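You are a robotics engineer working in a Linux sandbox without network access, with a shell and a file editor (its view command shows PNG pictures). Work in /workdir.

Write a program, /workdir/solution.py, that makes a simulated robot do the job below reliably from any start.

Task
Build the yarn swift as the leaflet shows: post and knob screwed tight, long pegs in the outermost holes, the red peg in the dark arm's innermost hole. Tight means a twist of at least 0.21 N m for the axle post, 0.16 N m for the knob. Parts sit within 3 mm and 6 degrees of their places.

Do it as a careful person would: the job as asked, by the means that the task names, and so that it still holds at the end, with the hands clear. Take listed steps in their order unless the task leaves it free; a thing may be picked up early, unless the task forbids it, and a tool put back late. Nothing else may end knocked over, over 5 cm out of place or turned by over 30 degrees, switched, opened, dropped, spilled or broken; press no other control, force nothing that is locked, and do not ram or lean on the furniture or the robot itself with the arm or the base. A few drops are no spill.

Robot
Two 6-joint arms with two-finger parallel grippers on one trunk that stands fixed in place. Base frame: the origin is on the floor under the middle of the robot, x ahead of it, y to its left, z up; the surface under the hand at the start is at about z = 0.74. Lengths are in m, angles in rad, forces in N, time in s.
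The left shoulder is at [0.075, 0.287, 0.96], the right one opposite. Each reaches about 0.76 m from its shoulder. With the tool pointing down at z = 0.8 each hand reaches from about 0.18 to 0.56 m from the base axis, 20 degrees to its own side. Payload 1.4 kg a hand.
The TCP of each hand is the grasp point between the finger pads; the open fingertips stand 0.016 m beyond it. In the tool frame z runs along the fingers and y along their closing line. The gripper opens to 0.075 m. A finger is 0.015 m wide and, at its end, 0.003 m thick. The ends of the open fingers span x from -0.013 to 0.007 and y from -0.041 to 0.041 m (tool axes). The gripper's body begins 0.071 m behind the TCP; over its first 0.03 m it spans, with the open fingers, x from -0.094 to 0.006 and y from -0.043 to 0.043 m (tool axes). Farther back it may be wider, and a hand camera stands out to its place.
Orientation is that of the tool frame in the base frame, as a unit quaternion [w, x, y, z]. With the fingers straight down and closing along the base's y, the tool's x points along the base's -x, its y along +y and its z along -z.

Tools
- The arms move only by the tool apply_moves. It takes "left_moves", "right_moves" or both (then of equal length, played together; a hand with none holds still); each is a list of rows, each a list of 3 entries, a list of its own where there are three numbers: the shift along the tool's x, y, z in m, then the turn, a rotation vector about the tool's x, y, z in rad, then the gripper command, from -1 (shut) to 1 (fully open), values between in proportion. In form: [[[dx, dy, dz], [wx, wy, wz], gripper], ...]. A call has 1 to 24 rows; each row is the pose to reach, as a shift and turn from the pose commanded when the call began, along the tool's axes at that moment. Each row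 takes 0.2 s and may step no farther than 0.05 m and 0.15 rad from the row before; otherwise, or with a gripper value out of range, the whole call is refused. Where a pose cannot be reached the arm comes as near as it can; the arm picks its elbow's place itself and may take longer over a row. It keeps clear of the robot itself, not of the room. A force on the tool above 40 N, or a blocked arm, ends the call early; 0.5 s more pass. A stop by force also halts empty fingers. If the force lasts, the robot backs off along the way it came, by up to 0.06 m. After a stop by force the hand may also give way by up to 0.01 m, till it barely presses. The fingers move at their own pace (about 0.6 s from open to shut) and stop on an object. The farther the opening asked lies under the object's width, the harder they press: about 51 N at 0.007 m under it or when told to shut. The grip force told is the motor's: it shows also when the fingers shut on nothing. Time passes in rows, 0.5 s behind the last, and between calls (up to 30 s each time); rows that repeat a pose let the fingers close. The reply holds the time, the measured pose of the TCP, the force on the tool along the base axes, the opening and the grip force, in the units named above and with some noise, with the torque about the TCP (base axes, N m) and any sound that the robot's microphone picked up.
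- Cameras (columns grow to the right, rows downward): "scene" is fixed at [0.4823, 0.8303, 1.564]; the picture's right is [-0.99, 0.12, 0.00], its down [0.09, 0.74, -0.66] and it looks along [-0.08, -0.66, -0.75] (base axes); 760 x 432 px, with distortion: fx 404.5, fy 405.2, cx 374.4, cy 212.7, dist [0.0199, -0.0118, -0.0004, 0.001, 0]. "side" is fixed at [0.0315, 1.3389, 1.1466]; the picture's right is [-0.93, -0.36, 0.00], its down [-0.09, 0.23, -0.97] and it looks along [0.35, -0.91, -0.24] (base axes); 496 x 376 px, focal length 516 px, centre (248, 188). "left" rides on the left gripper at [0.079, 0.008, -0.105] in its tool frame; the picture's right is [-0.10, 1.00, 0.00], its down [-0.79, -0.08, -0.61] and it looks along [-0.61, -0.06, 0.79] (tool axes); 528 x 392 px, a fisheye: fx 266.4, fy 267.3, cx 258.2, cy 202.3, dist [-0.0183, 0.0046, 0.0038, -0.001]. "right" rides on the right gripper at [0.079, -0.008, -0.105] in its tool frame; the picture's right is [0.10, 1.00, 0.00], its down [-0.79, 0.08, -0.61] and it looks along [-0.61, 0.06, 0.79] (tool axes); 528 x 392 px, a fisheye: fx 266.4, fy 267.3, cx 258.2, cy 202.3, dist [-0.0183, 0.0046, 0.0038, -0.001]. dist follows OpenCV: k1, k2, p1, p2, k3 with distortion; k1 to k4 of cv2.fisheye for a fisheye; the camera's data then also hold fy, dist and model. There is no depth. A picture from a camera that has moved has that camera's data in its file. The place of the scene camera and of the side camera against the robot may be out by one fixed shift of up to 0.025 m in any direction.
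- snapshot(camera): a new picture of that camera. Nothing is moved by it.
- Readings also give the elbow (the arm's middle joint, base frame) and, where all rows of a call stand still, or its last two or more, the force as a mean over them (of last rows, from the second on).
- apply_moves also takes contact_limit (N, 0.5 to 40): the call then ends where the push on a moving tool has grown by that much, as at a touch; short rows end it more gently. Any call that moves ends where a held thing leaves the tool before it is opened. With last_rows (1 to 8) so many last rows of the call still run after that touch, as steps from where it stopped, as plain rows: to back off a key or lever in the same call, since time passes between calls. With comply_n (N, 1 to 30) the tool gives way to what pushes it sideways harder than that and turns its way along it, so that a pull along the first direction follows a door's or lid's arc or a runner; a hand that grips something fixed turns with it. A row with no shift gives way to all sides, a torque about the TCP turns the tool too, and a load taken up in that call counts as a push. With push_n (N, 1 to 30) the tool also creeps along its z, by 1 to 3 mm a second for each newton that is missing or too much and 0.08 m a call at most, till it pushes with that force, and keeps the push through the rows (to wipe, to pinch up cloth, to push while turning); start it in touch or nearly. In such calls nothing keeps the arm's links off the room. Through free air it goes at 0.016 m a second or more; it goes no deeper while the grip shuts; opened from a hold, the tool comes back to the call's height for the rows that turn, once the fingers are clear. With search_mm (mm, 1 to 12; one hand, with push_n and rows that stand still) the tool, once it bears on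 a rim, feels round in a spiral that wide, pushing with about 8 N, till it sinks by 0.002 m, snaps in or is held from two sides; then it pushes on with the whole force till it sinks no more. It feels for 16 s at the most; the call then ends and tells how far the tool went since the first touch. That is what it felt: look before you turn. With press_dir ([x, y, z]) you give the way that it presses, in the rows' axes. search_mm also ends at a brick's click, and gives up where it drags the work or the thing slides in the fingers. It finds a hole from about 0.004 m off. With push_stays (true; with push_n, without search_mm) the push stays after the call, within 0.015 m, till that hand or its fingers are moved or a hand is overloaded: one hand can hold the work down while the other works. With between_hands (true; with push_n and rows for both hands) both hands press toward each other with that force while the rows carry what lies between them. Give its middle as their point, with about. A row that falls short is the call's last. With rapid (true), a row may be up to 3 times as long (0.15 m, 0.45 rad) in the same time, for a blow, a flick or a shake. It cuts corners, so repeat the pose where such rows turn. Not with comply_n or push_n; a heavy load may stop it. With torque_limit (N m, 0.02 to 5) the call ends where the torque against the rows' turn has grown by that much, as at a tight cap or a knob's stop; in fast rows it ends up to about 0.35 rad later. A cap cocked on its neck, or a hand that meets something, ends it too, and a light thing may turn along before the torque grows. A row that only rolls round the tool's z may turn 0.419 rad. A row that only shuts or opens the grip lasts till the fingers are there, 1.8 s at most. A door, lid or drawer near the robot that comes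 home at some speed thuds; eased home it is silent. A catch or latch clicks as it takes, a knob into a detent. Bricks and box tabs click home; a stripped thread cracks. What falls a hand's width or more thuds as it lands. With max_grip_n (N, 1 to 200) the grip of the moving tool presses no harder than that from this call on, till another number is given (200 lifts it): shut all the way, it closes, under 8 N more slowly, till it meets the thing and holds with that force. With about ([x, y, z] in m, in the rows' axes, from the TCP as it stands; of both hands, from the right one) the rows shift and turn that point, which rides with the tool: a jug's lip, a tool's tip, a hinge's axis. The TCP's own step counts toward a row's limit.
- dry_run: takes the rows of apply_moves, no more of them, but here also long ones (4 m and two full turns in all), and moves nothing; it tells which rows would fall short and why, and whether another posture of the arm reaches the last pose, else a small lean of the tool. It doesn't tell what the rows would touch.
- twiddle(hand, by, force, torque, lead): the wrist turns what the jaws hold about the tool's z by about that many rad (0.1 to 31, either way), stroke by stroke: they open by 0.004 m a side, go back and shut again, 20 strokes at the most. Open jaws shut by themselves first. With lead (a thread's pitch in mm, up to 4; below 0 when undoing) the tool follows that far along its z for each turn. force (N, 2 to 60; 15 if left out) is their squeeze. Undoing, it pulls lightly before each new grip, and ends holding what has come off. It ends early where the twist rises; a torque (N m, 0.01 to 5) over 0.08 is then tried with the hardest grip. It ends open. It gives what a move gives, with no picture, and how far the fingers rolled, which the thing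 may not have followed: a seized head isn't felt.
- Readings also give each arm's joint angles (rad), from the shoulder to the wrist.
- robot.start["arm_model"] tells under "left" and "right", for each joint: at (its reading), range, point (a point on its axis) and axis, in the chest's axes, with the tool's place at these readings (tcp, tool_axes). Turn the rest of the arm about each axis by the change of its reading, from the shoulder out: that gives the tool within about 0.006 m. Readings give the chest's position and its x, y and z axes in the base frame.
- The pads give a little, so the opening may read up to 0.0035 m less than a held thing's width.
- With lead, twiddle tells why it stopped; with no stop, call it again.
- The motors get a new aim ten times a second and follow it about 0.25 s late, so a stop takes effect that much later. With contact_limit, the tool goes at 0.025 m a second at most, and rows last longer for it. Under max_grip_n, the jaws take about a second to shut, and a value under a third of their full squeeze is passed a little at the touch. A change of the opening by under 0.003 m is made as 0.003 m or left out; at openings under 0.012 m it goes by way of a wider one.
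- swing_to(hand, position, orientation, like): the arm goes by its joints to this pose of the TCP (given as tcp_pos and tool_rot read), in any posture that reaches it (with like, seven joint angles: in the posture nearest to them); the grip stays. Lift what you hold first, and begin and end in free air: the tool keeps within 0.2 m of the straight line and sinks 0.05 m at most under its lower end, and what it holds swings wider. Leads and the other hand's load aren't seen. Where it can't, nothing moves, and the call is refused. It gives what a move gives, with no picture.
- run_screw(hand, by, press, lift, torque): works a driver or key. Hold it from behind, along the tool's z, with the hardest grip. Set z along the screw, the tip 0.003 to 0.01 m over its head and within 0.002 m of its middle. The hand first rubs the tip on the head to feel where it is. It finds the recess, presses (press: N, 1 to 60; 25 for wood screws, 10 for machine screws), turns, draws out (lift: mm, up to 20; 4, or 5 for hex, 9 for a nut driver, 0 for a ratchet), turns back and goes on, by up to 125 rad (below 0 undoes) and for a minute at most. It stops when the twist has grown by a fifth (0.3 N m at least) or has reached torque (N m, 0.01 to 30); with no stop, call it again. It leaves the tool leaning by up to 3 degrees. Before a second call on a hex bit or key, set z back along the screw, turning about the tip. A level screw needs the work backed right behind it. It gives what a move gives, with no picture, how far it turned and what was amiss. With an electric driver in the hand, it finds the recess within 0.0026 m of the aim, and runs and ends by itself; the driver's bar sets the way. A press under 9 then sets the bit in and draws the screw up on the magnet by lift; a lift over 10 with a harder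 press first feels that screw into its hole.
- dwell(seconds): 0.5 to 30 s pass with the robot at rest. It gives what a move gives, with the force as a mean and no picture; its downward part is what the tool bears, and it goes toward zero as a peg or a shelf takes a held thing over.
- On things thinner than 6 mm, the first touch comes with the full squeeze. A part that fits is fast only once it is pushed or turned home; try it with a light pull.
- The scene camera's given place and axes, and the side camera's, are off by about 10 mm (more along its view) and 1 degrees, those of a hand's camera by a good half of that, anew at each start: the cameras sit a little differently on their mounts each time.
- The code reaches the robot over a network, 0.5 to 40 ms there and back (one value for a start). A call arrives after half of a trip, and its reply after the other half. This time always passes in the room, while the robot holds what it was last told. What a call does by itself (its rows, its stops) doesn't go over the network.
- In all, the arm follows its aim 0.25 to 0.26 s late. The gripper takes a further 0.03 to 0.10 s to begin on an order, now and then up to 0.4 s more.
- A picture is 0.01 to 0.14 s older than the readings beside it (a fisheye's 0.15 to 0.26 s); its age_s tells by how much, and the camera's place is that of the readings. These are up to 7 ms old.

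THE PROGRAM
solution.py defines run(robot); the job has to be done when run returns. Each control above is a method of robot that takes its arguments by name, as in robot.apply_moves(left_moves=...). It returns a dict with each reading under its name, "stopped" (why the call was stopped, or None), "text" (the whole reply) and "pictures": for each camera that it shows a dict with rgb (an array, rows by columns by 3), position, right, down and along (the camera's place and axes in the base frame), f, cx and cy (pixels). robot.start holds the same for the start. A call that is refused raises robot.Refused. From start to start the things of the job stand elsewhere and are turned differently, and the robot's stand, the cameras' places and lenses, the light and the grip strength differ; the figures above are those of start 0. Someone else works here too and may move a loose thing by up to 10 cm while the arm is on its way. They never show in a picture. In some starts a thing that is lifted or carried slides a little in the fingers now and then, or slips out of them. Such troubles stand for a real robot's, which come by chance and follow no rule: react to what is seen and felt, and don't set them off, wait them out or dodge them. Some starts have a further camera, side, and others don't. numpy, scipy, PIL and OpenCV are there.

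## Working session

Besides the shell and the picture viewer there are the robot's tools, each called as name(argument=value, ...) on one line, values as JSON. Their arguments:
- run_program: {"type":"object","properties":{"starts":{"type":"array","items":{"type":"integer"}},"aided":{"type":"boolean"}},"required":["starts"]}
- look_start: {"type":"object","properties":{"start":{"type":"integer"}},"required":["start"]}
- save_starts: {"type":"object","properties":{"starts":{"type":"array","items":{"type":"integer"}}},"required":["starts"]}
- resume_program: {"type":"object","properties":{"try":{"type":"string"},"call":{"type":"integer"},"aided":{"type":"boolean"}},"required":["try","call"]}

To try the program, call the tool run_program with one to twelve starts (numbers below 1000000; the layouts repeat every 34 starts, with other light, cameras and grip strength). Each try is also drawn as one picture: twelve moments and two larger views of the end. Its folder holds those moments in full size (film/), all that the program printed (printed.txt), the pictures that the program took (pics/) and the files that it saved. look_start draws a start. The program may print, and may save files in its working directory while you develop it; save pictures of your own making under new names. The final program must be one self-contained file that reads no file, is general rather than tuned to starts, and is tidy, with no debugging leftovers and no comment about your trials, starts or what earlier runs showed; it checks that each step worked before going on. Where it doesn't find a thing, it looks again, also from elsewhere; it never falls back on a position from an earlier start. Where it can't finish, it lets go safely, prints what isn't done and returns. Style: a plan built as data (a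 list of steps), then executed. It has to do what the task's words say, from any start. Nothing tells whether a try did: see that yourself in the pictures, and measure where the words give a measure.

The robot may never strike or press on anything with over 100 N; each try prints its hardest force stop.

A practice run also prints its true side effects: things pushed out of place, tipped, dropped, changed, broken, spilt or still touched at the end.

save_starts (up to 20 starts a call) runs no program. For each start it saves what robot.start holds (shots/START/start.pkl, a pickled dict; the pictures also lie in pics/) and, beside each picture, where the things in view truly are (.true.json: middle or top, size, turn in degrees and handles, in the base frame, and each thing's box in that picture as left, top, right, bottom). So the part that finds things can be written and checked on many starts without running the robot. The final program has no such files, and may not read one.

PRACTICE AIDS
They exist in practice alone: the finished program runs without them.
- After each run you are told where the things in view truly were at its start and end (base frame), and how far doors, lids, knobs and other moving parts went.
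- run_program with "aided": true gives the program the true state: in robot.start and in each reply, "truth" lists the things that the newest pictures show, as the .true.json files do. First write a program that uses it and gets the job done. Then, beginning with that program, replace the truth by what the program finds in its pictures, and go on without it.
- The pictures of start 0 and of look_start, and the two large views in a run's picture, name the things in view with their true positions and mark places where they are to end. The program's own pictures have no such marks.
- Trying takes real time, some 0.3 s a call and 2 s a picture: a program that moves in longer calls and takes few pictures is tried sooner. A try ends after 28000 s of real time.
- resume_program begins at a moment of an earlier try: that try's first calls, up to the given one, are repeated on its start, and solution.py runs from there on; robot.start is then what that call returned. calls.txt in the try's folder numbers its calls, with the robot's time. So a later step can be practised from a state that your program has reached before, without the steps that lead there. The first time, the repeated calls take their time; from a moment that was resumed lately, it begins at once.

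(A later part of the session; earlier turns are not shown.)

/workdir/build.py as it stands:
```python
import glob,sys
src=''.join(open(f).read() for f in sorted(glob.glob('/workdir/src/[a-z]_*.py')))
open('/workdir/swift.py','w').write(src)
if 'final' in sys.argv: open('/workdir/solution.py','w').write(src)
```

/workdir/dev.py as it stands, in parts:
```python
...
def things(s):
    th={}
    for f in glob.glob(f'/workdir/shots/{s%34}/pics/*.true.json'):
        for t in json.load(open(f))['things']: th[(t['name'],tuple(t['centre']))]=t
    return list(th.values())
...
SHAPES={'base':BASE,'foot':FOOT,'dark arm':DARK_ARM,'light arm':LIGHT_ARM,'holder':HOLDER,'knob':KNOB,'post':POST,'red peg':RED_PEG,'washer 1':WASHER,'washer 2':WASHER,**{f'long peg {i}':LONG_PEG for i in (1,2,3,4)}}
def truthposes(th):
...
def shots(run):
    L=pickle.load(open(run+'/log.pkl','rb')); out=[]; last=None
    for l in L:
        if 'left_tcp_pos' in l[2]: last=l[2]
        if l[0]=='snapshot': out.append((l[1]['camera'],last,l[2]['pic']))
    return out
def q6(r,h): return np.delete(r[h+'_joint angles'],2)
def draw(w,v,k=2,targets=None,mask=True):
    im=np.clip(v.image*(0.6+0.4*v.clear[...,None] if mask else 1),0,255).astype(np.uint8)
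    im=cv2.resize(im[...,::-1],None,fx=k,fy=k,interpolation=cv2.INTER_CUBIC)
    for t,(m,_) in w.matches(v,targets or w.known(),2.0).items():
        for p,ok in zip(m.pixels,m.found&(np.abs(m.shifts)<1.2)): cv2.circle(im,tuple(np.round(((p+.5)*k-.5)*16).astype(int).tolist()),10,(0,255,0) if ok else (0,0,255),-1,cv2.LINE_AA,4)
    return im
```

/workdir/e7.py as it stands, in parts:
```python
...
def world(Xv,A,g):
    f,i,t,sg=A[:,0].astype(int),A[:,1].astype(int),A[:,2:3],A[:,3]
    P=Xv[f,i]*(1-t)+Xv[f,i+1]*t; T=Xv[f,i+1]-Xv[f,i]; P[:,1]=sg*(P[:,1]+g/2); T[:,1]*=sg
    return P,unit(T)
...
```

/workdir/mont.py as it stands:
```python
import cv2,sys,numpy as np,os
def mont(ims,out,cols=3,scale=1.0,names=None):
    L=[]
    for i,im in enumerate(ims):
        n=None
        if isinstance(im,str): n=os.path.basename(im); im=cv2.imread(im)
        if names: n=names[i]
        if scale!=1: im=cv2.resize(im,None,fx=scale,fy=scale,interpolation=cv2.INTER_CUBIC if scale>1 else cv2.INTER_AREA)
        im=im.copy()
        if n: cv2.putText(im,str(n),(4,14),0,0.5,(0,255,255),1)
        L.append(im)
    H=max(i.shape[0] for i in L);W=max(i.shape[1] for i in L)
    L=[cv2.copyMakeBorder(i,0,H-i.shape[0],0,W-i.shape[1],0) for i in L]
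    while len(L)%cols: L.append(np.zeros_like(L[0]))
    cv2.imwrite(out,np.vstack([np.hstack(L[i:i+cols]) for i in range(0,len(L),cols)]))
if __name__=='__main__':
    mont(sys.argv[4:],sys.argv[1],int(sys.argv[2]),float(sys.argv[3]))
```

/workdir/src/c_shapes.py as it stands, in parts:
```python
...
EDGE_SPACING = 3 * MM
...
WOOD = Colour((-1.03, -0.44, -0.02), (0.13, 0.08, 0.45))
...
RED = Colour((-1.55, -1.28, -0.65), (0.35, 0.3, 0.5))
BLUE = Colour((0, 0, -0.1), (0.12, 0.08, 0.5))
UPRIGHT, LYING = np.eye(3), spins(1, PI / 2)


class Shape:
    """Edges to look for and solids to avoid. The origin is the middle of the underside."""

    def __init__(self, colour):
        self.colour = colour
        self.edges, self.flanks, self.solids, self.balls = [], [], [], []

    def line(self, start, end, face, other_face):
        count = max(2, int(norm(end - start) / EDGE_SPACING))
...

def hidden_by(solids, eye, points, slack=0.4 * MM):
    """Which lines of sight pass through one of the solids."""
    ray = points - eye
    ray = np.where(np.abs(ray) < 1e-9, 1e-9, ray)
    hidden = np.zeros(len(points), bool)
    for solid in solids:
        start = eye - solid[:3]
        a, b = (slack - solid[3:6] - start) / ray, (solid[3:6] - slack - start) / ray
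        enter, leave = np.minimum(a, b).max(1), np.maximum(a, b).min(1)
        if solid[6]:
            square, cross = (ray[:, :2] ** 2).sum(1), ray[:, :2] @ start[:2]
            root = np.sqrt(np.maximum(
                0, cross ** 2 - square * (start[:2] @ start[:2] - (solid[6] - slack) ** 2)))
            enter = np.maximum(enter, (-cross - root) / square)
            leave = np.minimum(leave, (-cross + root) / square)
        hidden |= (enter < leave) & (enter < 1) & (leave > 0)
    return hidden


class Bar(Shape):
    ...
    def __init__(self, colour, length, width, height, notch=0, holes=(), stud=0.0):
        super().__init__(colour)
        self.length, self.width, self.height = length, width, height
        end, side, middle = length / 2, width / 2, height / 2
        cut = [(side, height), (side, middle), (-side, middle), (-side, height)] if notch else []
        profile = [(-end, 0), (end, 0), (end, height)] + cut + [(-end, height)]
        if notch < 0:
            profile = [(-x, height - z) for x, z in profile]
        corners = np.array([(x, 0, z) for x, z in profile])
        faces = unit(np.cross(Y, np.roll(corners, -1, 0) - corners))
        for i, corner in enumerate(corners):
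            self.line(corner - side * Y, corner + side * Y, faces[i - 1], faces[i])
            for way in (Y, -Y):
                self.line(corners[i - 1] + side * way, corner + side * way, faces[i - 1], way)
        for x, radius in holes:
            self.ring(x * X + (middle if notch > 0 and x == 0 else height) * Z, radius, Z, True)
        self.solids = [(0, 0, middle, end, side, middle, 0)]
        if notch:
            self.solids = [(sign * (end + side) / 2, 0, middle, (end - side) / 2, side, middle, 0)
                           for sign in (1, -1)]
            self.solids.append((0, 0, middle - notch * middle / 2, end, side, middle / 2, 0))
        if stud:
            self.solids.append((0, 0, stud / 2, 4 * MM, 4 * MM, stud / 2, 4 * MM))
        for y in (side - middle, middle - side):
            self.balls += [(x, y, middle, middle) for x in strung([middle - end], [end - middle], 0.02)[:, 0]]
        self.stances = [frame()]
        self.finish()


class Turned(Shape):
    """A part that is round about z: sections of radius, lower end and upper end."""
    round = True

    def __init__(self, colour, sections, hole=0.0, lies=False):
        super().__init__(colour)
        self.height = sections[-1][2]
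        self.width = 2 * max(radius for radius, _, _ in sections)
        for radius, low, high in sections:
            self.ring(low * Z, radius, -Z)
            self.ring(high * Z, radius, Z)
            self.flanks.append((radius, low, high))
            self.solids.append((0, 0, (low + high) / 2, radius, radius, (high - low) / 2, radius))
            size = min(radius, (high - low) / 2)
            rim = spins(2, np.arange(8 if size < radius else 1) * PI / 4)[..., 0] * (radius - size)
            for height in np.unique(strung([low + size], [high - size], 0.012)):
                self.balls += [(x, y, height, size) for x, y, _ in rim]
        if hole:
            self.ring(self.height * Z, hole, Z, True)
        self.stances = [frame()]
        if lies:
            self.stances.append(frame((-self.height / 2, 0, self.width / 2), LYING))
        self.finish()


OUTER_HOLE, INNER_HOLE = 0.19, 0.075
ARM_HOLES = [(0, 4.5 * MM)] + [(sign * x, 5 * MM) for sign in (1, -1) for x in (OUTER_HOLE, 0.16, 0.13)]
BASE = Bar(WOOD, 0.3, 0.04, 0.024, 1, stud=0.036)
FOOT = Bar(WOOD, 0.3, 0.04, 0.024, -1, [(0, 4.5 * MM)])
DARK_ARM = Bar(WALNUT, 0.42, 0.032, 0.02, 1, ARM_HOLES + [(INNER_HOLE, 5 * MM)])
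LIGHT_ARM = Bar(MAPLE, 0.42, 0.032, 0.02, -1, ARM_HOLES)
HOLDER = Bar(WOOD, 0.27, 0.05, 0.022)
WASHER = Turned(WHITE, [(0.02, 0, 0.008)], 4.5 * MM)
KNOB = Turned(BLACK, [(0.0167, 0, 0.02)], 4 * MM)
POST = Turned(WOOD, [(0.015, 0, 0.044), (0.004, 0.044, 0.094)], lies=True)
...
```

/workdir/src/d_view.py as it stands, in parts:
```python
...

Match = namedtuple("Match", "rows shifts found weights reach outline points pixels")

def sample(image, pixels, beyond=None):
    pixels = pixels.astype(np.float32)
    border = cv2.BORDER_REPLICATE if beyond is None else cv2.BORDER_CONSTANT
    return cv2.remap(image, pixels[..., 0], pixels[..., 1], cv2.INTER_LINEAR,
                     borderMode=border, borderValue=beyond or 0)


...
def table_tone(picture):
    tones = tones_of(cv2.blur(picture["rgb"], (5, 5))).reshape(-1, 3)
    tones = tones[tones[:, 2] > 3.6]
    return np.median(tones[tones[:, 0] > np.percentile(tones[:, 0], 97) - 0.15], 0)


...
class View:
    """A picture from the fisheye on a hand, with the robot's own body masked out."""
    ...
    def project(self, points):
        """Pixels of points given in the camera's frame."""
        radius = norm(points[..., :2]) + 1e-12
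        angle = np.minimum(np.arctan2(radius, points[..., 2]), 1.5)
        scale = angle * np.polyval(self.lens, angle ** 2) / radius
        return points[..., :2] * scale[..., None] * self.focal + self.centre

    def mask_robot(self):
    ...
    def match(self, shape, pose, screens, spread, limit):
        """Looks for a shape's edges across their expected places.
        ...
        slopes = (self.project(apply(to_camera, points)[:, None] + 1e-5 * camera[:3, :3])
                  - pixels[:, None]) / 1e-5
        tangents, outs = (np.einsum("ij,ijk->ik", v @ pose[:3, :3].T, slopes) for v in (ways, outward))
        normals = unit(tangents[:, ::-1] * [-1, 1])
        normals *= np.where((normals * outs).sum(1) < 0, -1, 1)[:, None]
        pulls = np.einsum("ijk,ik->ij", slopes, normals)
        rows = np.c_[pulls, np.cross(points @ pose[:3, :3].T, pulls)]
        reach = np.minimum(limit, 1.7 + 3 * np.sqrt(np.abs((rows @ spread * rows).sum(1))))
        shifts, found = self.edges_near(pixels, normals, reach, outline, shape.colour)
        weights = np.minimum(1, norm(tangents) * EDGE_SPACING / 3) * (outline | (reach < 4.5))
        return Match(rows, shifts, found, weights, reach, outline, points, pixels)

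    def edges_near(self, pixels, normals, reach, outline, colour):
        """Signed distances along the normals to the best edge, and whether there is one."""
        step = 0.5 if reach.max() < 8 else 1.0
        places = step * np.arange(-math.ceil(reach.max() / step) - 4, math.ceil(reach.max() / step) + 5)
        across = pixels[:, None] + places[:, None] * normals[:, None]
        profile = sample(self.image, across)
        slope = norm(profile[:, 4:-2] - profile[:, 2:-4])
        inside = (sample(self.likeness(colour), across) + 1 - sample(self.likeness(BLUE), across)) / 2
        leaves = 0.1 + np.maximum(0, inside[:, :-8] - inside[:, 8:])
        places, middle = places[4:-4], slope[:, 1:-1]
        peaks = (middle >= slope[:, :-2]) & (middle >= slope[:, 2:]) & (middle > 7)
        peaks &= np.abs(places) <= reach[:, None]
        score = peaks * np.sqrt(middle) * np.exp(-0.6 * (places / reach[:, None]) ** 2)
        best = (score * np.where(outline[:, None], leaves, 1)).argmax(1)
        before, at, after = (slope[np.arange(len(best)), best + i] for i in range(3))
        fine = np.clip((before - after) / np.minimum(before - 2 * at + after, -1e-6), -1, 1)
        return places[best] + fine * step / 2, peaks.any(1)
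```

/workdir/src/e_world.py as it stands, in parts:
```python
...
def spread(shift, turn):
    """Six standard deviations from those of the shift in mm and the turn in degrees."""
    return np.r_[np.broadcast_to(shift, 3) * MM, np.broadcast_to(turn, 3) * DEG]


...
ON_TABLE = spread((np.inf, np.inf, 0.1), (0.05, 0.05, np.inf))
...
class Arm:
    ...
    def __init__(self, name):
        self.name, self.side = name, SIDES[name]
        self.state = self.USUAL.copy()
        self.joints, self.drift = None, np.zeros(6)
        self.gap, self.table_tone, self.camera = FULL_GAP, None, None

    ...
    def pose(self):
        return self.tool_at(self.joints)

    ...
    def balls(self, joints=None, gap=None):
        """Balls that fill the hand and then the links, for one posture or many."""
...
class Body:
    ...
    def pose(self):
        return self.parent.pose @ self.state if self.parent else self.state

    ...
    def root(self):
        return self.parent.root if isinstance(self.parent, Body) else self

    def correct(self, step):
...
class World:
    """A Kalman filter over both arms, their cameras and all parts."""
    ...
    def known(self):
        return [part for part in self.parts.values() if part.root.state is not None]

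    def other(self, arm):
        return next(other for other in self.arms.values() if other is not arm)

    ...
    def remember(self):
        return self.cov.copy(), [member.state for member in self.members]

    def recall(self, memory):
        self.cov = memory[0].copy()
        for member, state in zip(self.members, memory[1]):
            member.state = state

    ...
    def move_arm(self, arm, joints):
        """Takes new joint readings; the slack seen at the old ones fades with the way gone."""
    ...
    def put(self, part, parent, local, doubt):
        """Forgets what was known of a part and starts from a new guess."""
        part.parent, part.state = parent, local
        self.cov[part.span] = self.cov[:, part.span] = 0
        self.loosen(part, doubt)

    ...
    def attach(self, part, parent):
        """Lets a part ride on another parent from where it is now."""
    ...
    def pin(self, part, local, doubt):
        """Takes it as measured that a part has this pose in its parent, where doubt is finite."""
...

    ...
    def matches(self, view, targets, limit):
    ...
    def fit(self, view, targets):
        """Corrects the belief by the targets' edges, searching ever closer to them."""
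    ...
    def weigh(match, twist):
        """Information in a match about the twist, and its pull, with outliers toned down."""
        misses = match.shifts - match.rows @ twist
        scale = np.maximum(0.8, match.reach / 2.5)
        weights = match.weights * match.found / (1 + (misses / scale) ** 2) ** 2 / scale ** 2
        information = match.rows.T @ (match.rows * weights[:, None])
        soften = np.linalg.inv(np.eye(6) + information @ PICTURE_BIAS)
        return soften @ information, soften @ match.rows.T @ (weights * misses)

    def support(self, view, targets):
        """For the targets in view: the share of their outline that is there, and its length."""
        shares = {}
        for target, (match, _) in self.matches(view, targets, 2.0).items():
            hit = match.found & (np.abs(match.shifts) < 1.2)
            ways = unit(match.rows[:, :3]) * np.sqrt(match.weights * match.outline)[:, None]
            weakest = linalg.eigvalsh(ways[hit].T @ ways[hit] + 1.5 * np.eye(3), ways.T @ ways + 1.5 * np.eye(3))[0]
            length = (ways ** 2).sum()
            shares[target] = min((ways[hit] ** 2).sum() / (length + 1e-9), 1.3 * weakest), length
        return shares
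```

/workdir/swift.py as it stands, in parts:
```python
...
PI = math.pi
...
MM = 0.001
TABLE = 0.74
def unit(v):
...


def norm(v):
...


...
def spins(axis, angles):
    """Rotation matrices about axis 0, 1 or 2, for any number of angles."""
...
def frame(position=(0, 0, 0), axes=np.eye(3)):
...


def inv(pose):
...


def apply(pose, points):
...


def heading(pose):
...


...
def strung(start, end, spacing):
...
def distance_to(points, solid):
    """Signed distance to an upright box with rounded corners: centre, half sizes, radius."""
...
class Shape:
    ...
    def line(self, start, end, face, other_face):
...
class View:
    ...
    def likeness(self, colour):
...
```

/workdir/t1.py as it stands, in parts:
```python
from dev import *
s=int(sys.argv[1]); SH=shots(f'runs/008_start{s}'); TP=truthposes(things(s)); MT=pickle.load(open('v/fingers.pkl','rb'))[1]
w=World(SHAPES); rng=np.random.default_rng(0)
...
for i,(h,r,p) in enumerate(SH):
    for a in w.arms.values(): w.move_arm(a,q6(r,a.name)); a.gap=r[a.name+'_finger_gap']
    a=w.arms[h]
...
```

View /workdir/v/a.png

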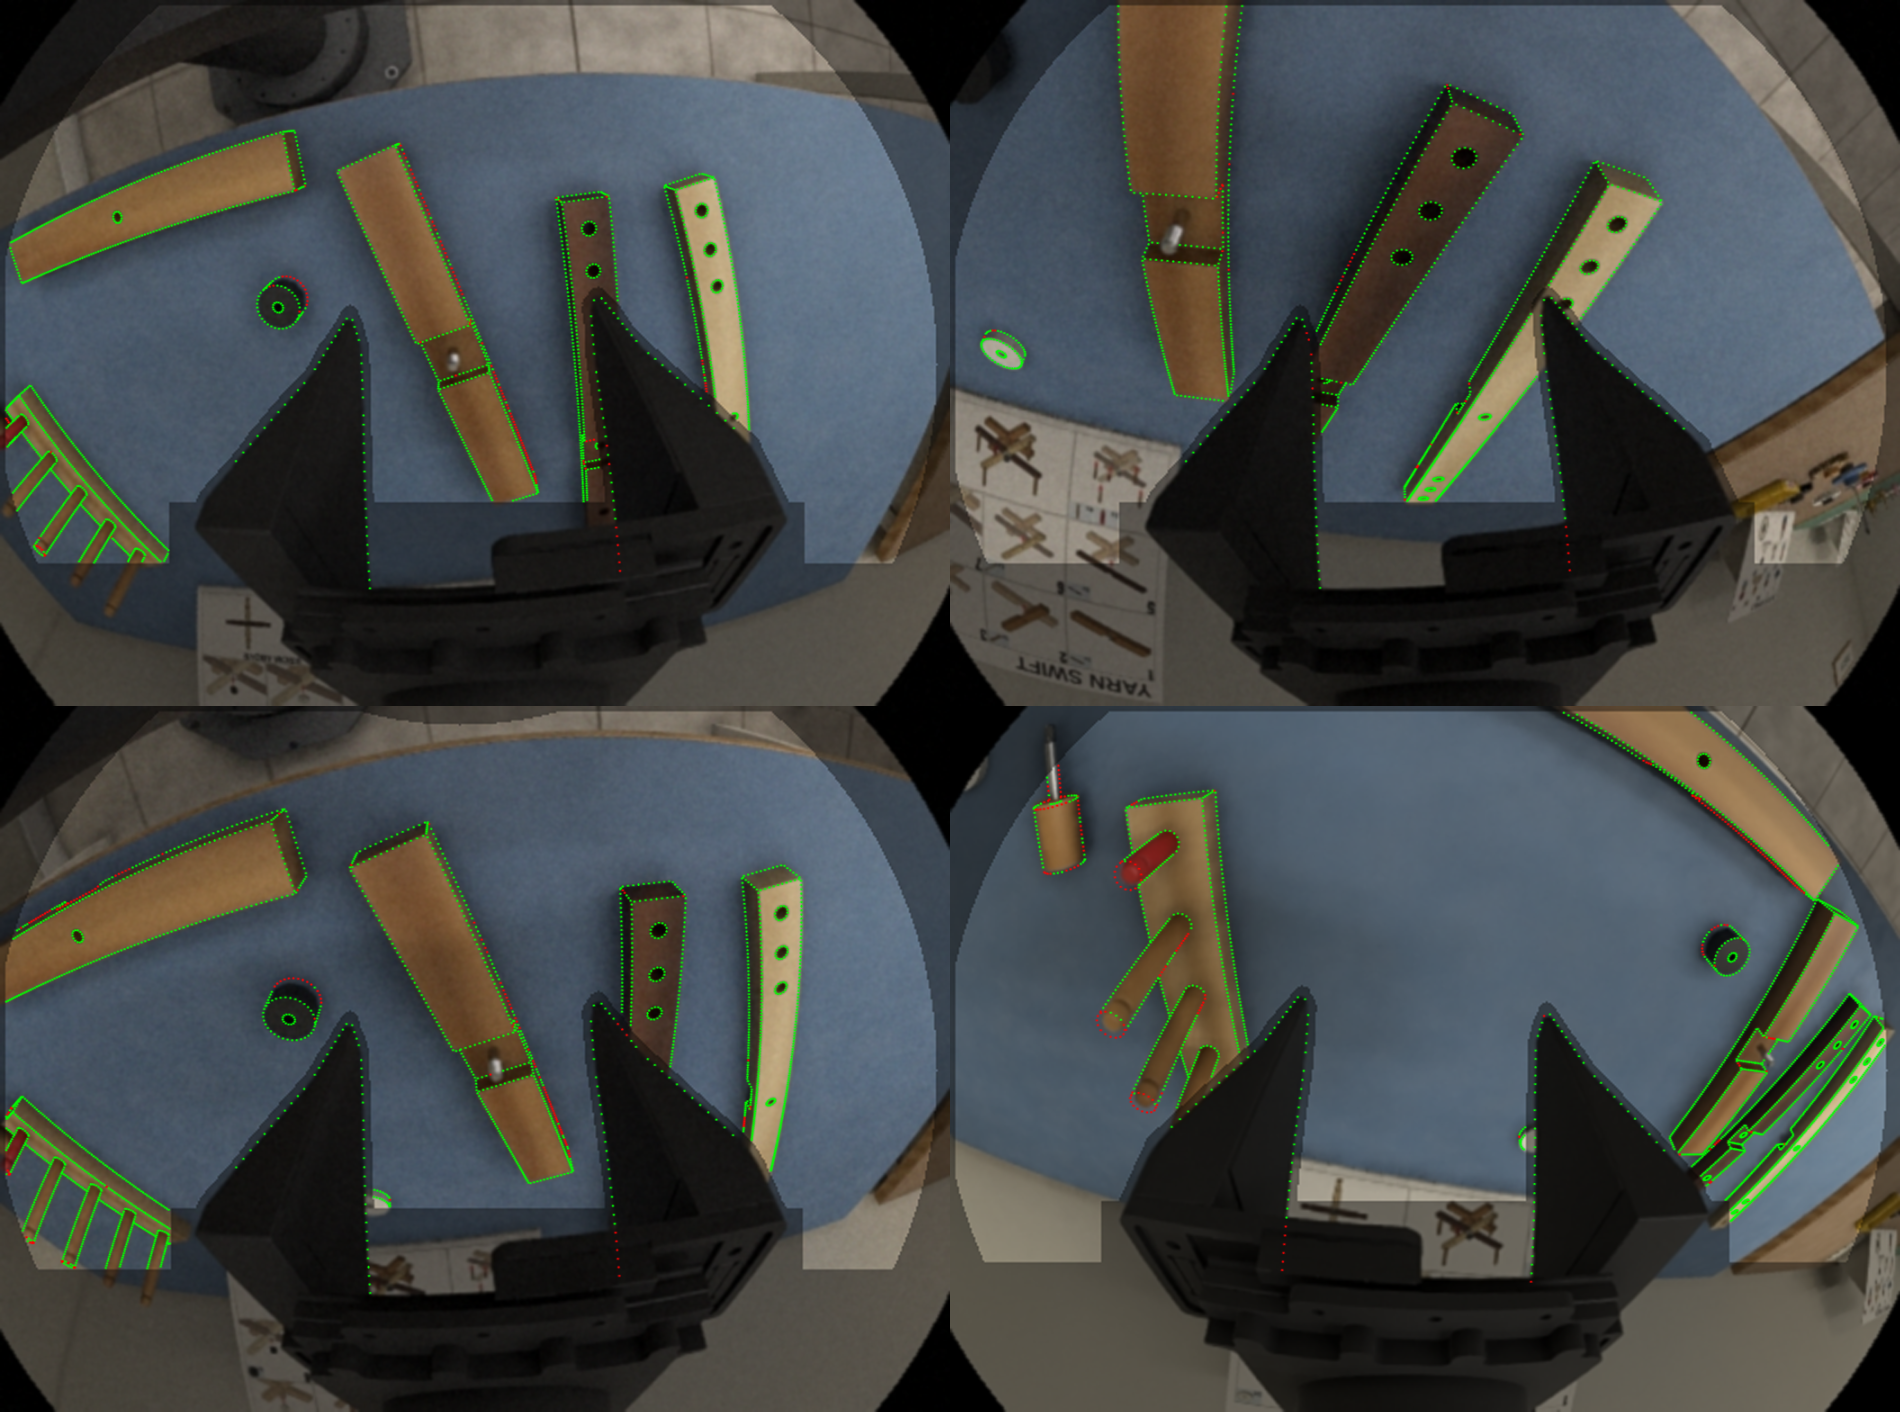

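```bash
cd /workdir && python3 - <<'E'
import re
s=open('src/d_view.py').read()
s=s.replace('''Match = namedtuple("Match", "rows shifts found weights''','''Match = namedtuple("Match", "rows shifts strength weights''')
s=s.replace("shifts, found = self.edges_near","shifts, strength = self.edges_near").replace("Match(rows, shifts, found,","Match(rows, shifts, strength,")
s=s.replace('''the best edge, and whether there is one."""''','''the best edge, and its strength (0: none)."""''')
s=s.replace('''        slope = norm(profile[:, 4:-2] - profile[:, 2:-4])
''','''        slope = norm(profile[:, 4:-2] - profile[:, 2:-4]) / (3 + 0.025 * norm(profile).mean(1))[:, None]
''').replace("(middle > 7)","(middle > 1)").replace("step / 2, peaks.any(1)","step / 2, at * peaks.any(1)")
open('src/d_view.py','w').write(s)
s=open('src/e_world.py').read()
s=s.replace("match.weights * match.found /","match.weights * (match.strength > 0) /").replace("hit = match.found & (","hit = (match.strength > 0) & (")
open('src/e_world.py','w').write(s)
s=open('dev.py').read().replace("m.found&","(m.strength>0)&"); open('dev.py','w').write(s)
E
cat > t2.py <<'E'
from dev import *
def rect(v,pose,z0,z1,k=10):
    # side view through the axis
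    C=v.arm.camera.pose; eye=apply(inv(pose),C[:3,3]); u=unit(np.cross(Z,eye))
    zz,uu=np.meshgrid(np.arange(z0,z1,MM/k),np.arange(-.02,.02,MM/k))
    P=zz[...,None]*Z+uu[...,None]*u; px=v.project(apply(inv(C)@pose,P.reshape(-1,3))).reshape(P.shape[:2]+(2,))
    im=cv2.remap(v.rgb,px[...,0].astype('f'),px[...,1].astype('f'),cv2.INTER_CUBIC)[...,::-1].copy()
    for z in np.arange(0,z1,.01): x=int((z-z0)*1000*k); cv2.line(im,(x,0),(x,30),(0,255,255),1); cv2.putText(im,f'{z*1000:.0f}',(x+2,25),0,.45,(0,255,255),1)
    for y in (-15,-8,-4,4,8,15): cv2.line(im,(0,(20+y)*k),(im.shape[1],(20+y)*k),(0,255,0),1) if 0 else [cv2.circle(im,(x,(20+y)*k),1,(0,255,0),-1) for x in range(0,im.shape[1],5*k)]
    return im
best={}
for s in (0,2,7):
  SH=shots(f'runs/008_start{s}'); TP=truthposes(things(s)); w=World(SHAPES)
  for n,T in TP.items(): w.put(w.parts[n],None,T,spread((1,1,.1),(.05,.05,1)))
  for i,(h,r,p) in enumerate(SH):
    for a in w.arms.values(): w.move_arm(a,q6(r,a.name)); a.gap=r[a.name+'_finger_gap']
    a=w.arms[h]
    if a.table_tone is None: a.table_tone=table_tone(p)
    v=View(p,a,w.other(a)); v.rgb=p['rgb']
    if i%78<3: w.fit(v,[a]); v.mask_robot()
    w.fit(v,w.known())
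    for n in ('post','long peg 1','red peg'):
        b=w.parts[n]; c=apply(b.pose,Z*b.shape.height/2); d=c-a.camera.pose[:3,3]; px=v.project(apply(inv(a.camera.pose)@b.pose,[Z*0,Z*b.shape.height/2,Z*b.shape.height]))
        if (sample(v.clear,px[None],0)>.9).all():
            sc=norm(np.cross(unit(d),b.pose[:3,2]))**2/norm(d)
            if sc>best.get((n,s),(0,))[0]: best[n,s]=(sc,rect(v,b.pose,-.005,.125,7),np.degrees(np.arccos(-unit(d)@b.pose[:3,2])))
ks=sorted(best); mont([best[k][1] for k in ks if k[1]!=2],'v/a.png',2,1); print([(k,best[k][0],best[k][2]) for k in ks])
E
python3 build.py && python3 t2.py
```

```text
[(('long peg 1', 0), np.float64(2.385846285013385), np.float64(60.373901466343874)), (('long peg 1', 2), np.float64(2.49584115330694), np.float64(50.947518130980285)), (('long peg 1', 7), np.float64(2.160876224246601), np.float64(46.814593264358045)), (('post', 0), np.float64(3.416891299944747), np.float64(84.95768614595363)), (('post', 2), np.float64(3.4341502520376586), np.float64(83.78753543528325)), (('post', 7), np.float64(3.7340633496740585), np.float64(85.00399296335883)), (('red peg', 0), np.float64(2.1112507314206086), np.float64(52.65202190386251)), (('red peg', 2), np.float64(1.9414870877744446), np.float64(71.28140989919378)), (('red peg', 7), np.float64(1.9728576170533554), np.float64(76.0998686910236))]
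```

View /workdir/v/a.png

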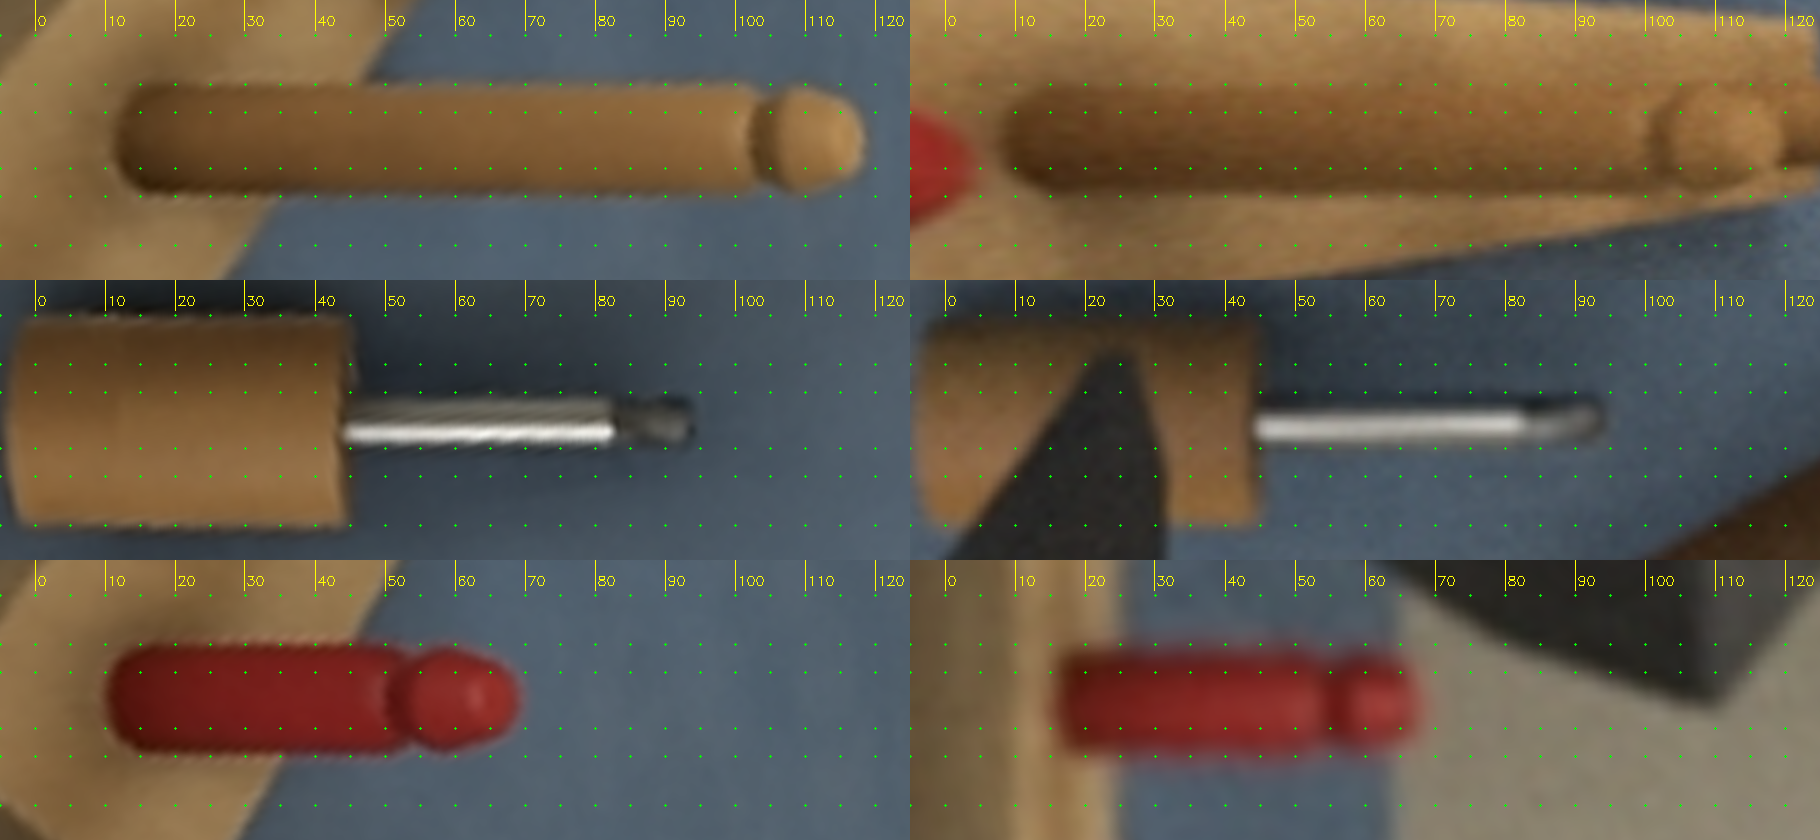

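```bash
cd /workdir && python3 - <<'E'
s=open('src/c_shapes.py').read()
a=s.index('class Shape:'); b=s.index('def hidden_by')
s=s[:a]+'''# A way to rest on the table: the pose over the middle of the footprint, the footprint's length
# (0 for a round one) and width, and two heights between which the part fills it.
Stance = namedtuple("Stance", "pose length width heights")


class Shape:
    """Edges to look for and solids to avoid. The origin is the middle of the underside."""

    def __init__(self, colour):
        self.colour = colour
        self.edges, self.flanks, self.heads, self.solids, self.balls = [], [], [], [], []

    def line(self, start, end, face, other_face):
        count = max(2, int(norm(end - start) / EDGE_SPACING))
        for share in (np.arange(count) + 0.5) / count:
            self.edges.append([start + share * (end - start), unit(end - start), face, other_face])

    def ring(self, centre, radius, face, is_hole=False):
        count = max(10, int(2 * PI * radius / EDGE_SPACING))
        for turn in spins(2, np.arange(count) * 2 * PI / count):
            self.edges.append([centre + radius * turn[:, 0], turn[:, 1], face,
                               face if is_hole else turn[:, 0]])

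    def finish(self):
        self.edges, self.solids, self.balls = map(np.array, (self.edges, self.solids, self.balls))

    def seen_from(self, eye):
        """Points on the edges that face the eye, their ways, outward sides and outline flags."""
        points, ways, face, other_face = self.edges.transpose(1, 0, 2)
        first, second = (((eye - points) * n).sum(1) > 0 for n in (face, other_face))
        kept = first | second
        found = [(points[kept], ways[kept], (face + other_face)[kept], (first ^ second)[kept])]
        for radius, low, high in self.flanks:
            if radius < norm(eye[:2]):
                heights = strung(low * Z, high * Z, EDGE_SPACING)[1:-1]
                for sign in (1, -1):
                    angle = math.atan2(eye[1], eye[0]) + sign * math.acos(radius / norm(eye[:2]))
                    out = spins(2, angle)[:, 0] + 0 * heights
                    found.append((heights + radius * out, Z + 0 * out, out,
                                  np.full(len(out), radius > 4 * MM)))
        for radius, height in self.heads:
            sight = unit(eye - height * Z)
            across, angles = unit(np.cross(Z, sight)), np.linspace(0.2, PI - 0.2, 8)[:, None]
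            out = np.cos(angles) * across + np.sin(angles) * np.cross(sight, across)
            found.append((height * Z + radius * out, np.cross(sight, out), out, np.ones(8, bool)))
        return [np.concatenate(column) for column in zip(*found)]


'''+s[b:]
s=s.replace("        self.stances = [frame()]\n        self.finish()","        self.stances = [Stance(frame(), length, width, (2 * MM, height - 2 * MM))]\n        self.finish()")
a=s.index('class Turned'); b=s.index('OUTER_HOLE,')
s=s[:a]+'''class Turned(Shape):
    """A part that is round about z: sections of radius, lower and upper end; a ball as head."""
    round = True

    def __init__(self, colour, sections, hole=0.0, head=0.0):
        super().__init__(colour)
        self.height = sections[-1][2] + 2 * head
        for radius, low, high in sections:
            self.flanks.append((radius, low, high))
            self.solids.append((0, 0, (low + high) / 2, radius, radius, (high - low) / 2, radius))
            if radius > 4 * MM:
                self.ring(low * Z, radius, -Z)
            if radius > 4 * MM and not head:
                self.ring(high * Z, radius, Z)
            size = min(radius, (high - low) / 2)
            rim = spins(2, np.arange(8 if size < radius else 1) * PI / 4)[..., 0] * (radius - size)
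            for height in np.unique(strung([low + size], [high - size], 0.012)):
                self.balls += [(x, y, height, size) for x, y, _ in rim]
        if hole:
            self.ring(self.height * Z, hole, Z, True)
        if head:
            self.heads.append((head, self.height - head))
            self.balls.append((0, 0, self.height - head, head))
            self.solids.append((0, 0, self.height - head) + (0.75 * head,) * 4)
        radius, low, high = max(sections)
        self.width, self.body = 2 * radius, (low, high)
        self.stances = [Stance(frame(), 0, self.width, (low + MM, high - MM))]
        if self.height > self.width:
            self.stances.append(Stance(frame((-(low + high) / 2, 0, radius), LYING), high - low,
                                       self.width, (0.6 * radius, 1.4 * radius)))
        self.finish()


'''+s[b:]
a=s.index('POST = ')
s=s[:a]+'''POST = Turned(WOOD, [(0.015, 0, 0.045), (0.0038, 0.045, 0.0945)])
LONG_PEG = Turned(WOOD, [(0.0045, 0, 0.017), (0.008, 0.017, 0.102)], head=0.0075)
RED_PEG = Turned(RED, [(0.0045, 0, 0.017), (0.008, 0.017, 0.052)], head=0.0075)
'''
s=s.replace("UPRIGHT, LYING = np.eye(3), spins(1, PI / 2)\n\n\n","LYING = spins(1, PI / 2)\n")
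open('src/c_shapes.py','w').write(s)
E
cat > src/f_find.py <<'E'


# ---------------------------------------------------------------- finding parts on the table

CELL = 5 * MM
GRID = np.stack(np.meshgrid(np.arange(0, 1, CELL), np.arange(-0.8, 1, CELL), [TABLE], indexing="ij"), -1)[:, :, 0]
LOOKALIKES = {BASE: [FOOT, HOLDER], FOOT: [BASE, HOLDER], HOLDER: [BASE, FOOT]}


def from_above(view, camera, height, *images):
    """What the images show at each cell of the grid, taken at some height over the table."""
    pixels = view.project(apply(inv(camera), GRID + height * Z))
    return [sample(image * view.clear, pixels, 0) for image in images]


def guesses(view, shape, stance, count):
    """Poses at which a stance's footprint is filled with the shape's colour and ringed by table."""
    layers = np.array([from_above(view, view.arm.camera.pose, height, view.likeness(shape.colour),
                                  view.likeness(BLUE)) for height in stance.heights])
    filled, free = layers[:, 0].min(0), layers[:, 1].max(0)
    half = math.ceil(max(stance.length, stance.width) / 2 / CELL) + 4
    cells = np.stack(np.meshgrid(*[np.arange(-half, half + 1) * CELL] * 2, [0], indexing="ij"), -1)[:, :, 0]
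    solid = np.r_[0, 0, 0, (stance.length or stance.width) / 2, stance.width / 2, 1,
                  0 if stance.length else stance.width / 2]
    yaws = np.arange(0, PI, min(0.26, 0.028 / stance.length)) if stance.length else [0.0]
    scores = []
    for yaw in yaws:
        depth = distance_to(cells @ spins(2, yaw), solid) / CELL
        inside, ring = np.clip(-depth, 0, 1), np.clip(depth, 0, 1) * (depth < 2.6)
        inside, ring = inside / inside.sum(), ring / ring.sum()
        scores.append(cv2.filter2D(filled, -1, inside - ring) + cv2.filter2D(free, -1, 0.6 * ring - 1.5 * inside))
    best, found = np.max(scores, 0), []
    while len(found) < count and best.max() > 0.62:
        cell = np.unravel_index(best.argmax(), best.shape)
        yaw = yaws[np.argmax([score[cell] for score in scores])]
        found.append(frame(GRID[cell], spins(2, yaw)))
        best[distance_to((GRID - GRID[cell]) @ spins(2, yaw), solid) < 0.012] = 0
    return found


def overlap(part, other):
    """How deep two parts lie in each other; below zero if they are apart."""
    centres = apply(inv(other.pose) @ part.pose, part.shape.balls[:, :3])
    return max((part.shape.balls[:, 3] - distance_to(centres, solid)).max() for solid in other.shape.solids)


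def lay(world, part, stance):
    """Takes it as known that a part rests on the table in this stance."""
    footprint = part.pose @ inv(stance.pose)
    world.attach(part, None)
    world.pin(part, frame((*footprint[:2, 3], TABLE), spins(2, heading(footprint))) @ stance.pose, ON_TABLE)


def evidence(world, view, part):
    """Edges and colour that speak for a part's shape and pose, less those that are missing."""
    if part not in (found := world.matches(view, [part], 2.0)):
        return -np.inf
    match = found[part][0]
    edges = np.minimum(1, match.strength / 2.5) * (np.abs(match.shifts) < 1.2) - 0.5
    pixels = view.project(apply(inv(view.arm.camera.pose) @ part.pose, part.shape.balls[:, :3]))
    return (match.weights * edges).sum() - 3 * sample(view.likeness(BLUE) * view.clear, pixels[None], 0).sum()


def try_guess(world, view, part, stance, footprint):
    """Fits a part from a guess and tells whether the picture bears it out."""
    camera = view.arm.camera
    world.put(part, camera, inv(camera.pose) @ footprint @ stance.pose, spread(9, 8))
    lay(world, part, stance)
    others = [other for other in world.known() if other.root is not part]
    if any(overlap(part, other) > 0.012 for other in others):
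        return False
    world.fit(view, [part])
    share, length = world.support(view, [part]).get(part, (0, 0))
    return (share > 0.62 and length > (14 if part.shape.round else 60)
            and all(overlap(part, other) < 3 * MM for other in others))


def find(world, view, part):
    """Looks for a part whose place isn't known, anywhere on the table."""
    shape, before = part.shape, world.remember()
    for stance in shape.stances[::-1]:
        for footprint in guesses(view, shape, stance, 5):
            rivals = [(shape, footprint)] + [(other, footprint) for other in LOOKALIKES.get(shape, [])]
            if shape.round and stance.length:
                rivals.append((shape, footprint @ frame(axes=spins(2, PI))))
            results = []
            for part.shape, guess in rivals:
                fits = try_guess(world, view, part, stance, guess)
                if fits or results:
                    results.append((evidence(world, view, part), fits and part.shape is shape, world.remember()))
                world.recall(before)
                if not results and not shape.round:
                    break
            part.shape = shape
            results.sort(key=lambda result: -result[0])
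            if results and results[0][1] and (len(results) == 1 or results[0][0] > results[1][0] + 4):
                world.recall(results[0][2])
                return True
    return False
E
python3 - <<'E'
s=open('/workdir/src/e_world.py').read()
s=s.replace('''        return self.cov.copy(), [member.state for member in self.members]
''','''        return self.cov.copy(), [(member.parent, member.state) for member in self.members]
''').replace('''        for member, state in zip(self.members, memory[1]):
            member.state = state''','''        for member, (parent, state) in zip(self.members, memory[1]):
            member.parent, member.state = parent, state''').replace('''        self.state = self.USUAL.copy()
''','''        self.parent, self.state = None, self.USUAL
''').replace('''        return self.parent.root if isinstance(self.parent, Body) else self
''','''        return self.parent.root if isinstance(self.parent, Body) and self.parent.shape else self
''')
open('/workdir/src/e_world.py','w').write(s)
E
cat > t3.py <<'E'
from dev import *
tot=0
for s in map(int,sys.argv[1:]):
    d=pickle.load(open(f'shots/{s}/start.pkl','rb')); TP=truthposes(things(s)); w=World(SHAPES); t0=time.time(); ims=[]
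    for a in w.arms.values(): w.move_arm(a,q6(d,a.name))
    for a in w.arms.values():
        p=d['pictures'][a.name]; a.table_tone=table_tone(p); v=View(p,a,w.other(a)); w.fit(v,[a]); v.mask_robot(); w.fit(v,w.known())
        for n in ['light arm','dark arm','base','foot','holder','knob','washer 1','washer 2','post']:
            if w.parts[n].state is None: find(w,v,w.parts[n])
        ims.append(draw(w,v))
    out=[]
    for p in w.known():
        e=min(norm(p.pose[:3,3]-T[:3,3]) for n,T in TP.items() if SHAPES[n] is p.shape); out.append(f'{p.name[:2]}{e*1000:.0f}'+('!!!' if e>.035 else ''))
    print(s,f'{time.time()-t0:.1f}s',' '.join(out),'| missing',[n[:2] for n in ['light arm','dark arm','base','foot','holder','knob','washer 1','washer 2','post'] if w.parts[n].state is None],flush=True)
    mont(ims,f'v/d{s}.png',2,.75)
E
python3 build.py; export OMP_NUM_THREADS=1 OPENBLAS_NUM_THREADS=1; python3 t3.py $(seq 0 16) > /tmp/a & python3 t3.py $(seq 17 33) >/tmp/b; wait; cat /tmp/a /tmp/b
```

```text
0 3.8s ba5 fo2 da9 li12 kn2 po11 wa8 wa14 | missing ['ho']
1 4.3s ba10 fo5 da17 li20 ho8 wa10 | missing ['kn', 'wa', 'po']
2 4.7s fo260!!! da13 ho30 kn11 po59!!! wa13 wa26 | missing ['li', 'ba']
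3 5.6s ba190!!! ho24 wa10 wa10 | missing ['li', 'da', 'fo', 'kn', 'po']
4 4.5s fo7 da32 po14 wa23 wa8 | missing ['li', 'ba', 'ho', 'kn']
5 4.9s ba4 li9 ho2 po1 | missing ['da', 'fo', 'kn', 'wa', 'wa']
6 5.3s fo7 li45!!! ho7 po279!!! wa8 | missing ['da', 'ba', 'kn', 'wa']
7 3.9s ba3 fo2 da4 li4 ho2 kn3 po3 | missing ['wa', 'wa']
8 4.0s ba0 fo3 da2 ho6 kn2 po5 wa3 | missing ['li', 'wa']
9 3.7s ba13 fo12 da17 ho12 kn13 po12 wa12 wa10 | missing ['li']
10 4.4s ba3 da4 ho2 po2 wa1 wa2 | missing ['li', 'fo', 'kn']
11 3.5s ba17 fo15 li30 ho9 po12 wa15 wa8 | missing ['da', 'kn']
12 3.4s ba15 fo17 da21 li26 ho8 kn12 po10 wa15 | missing ['wa']
13 3.2s ba2 fo7 da4 li5 po6 wa7 wa10 | missing ['ho', 'kn']
14 3.2s ba13 fo20 da39!!! ho24 kn20 po20 wa30 wa19 | missing ['li']
15 4.2s ba7 da6 li6 kn10 po10 wa7 | missing ['fo', 'ho', 'wa']
16 4.4s ba6 fo8 li17 ho14 wa15 wa228!!! | missing ['da', 'kn', 'po']
17 4.3s ba3 fo5 da5 ho5 po5 wa1 wa3 | missing ['li', 'kn']
18 4.2s fo25 da27 li70!!! ho305!!! kn29 po12 wa24 wa31 | missing ['ba']
19 3.4s ba3 fo4 da1 li1 ho5 po2 wa4 wa5 | missing ['kn']
20 4.3s fo6 da4 ho9 kn10 po6 wa7 wa6 | missing ['li', 'ba']
21 4.1s ba6 da5 li7 po8 wa8 wa8 | missing ['fo', 'ho', 'kn']
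22 3.9s ba6 fo2 da7 ho0 kn1 po1 wa4 wa4 | missing ['li']
23 4.6s ba1 fo2 li3 ho3 kn0 po2 wa3 | missing ['da', 'wa']
24 4.5s ba3 fo29 da16 li21 ho13 kn9 po11 wa16 wa3 | missing []
25 4.0s ba13 fo3 da18 ho18 kn13 po11 wa12 wa9 | missing ['li']
26 4.0s ba9 fo5 da20 li16 ho23 kn16 po5 wa16 wa14 | missing []
27 3.2s ba7 fo7 da9 li21 ho5 kn4 po7 wa6 wa7 | missing []
28 4.2s ba12 fo14 da12 li12 ho12 po13 wa13 wa607!!! | missing ['kn']
29 3.9s ba3 fo3 da9 li10 ho6 po4 wa1 wa7 | missing ['kn']
30 3.4s ba8 fo12 da5 li10 ho15 po32 wa17 wa19 | missing ['kn']
31 4.0s ba45!!! fo25 da22 po46!!! wa88!!! wa32 | missing ['li', 'ho', 'kn']
32 3.3s fo17 da29 li37!!! ho13 po7 wa10 | missing ['ba', 'kn', 'wa']
33 3.6s ba5 fo3 li4 ho2 po3 wa4 wa5 | missing ['da', 'kn']
```

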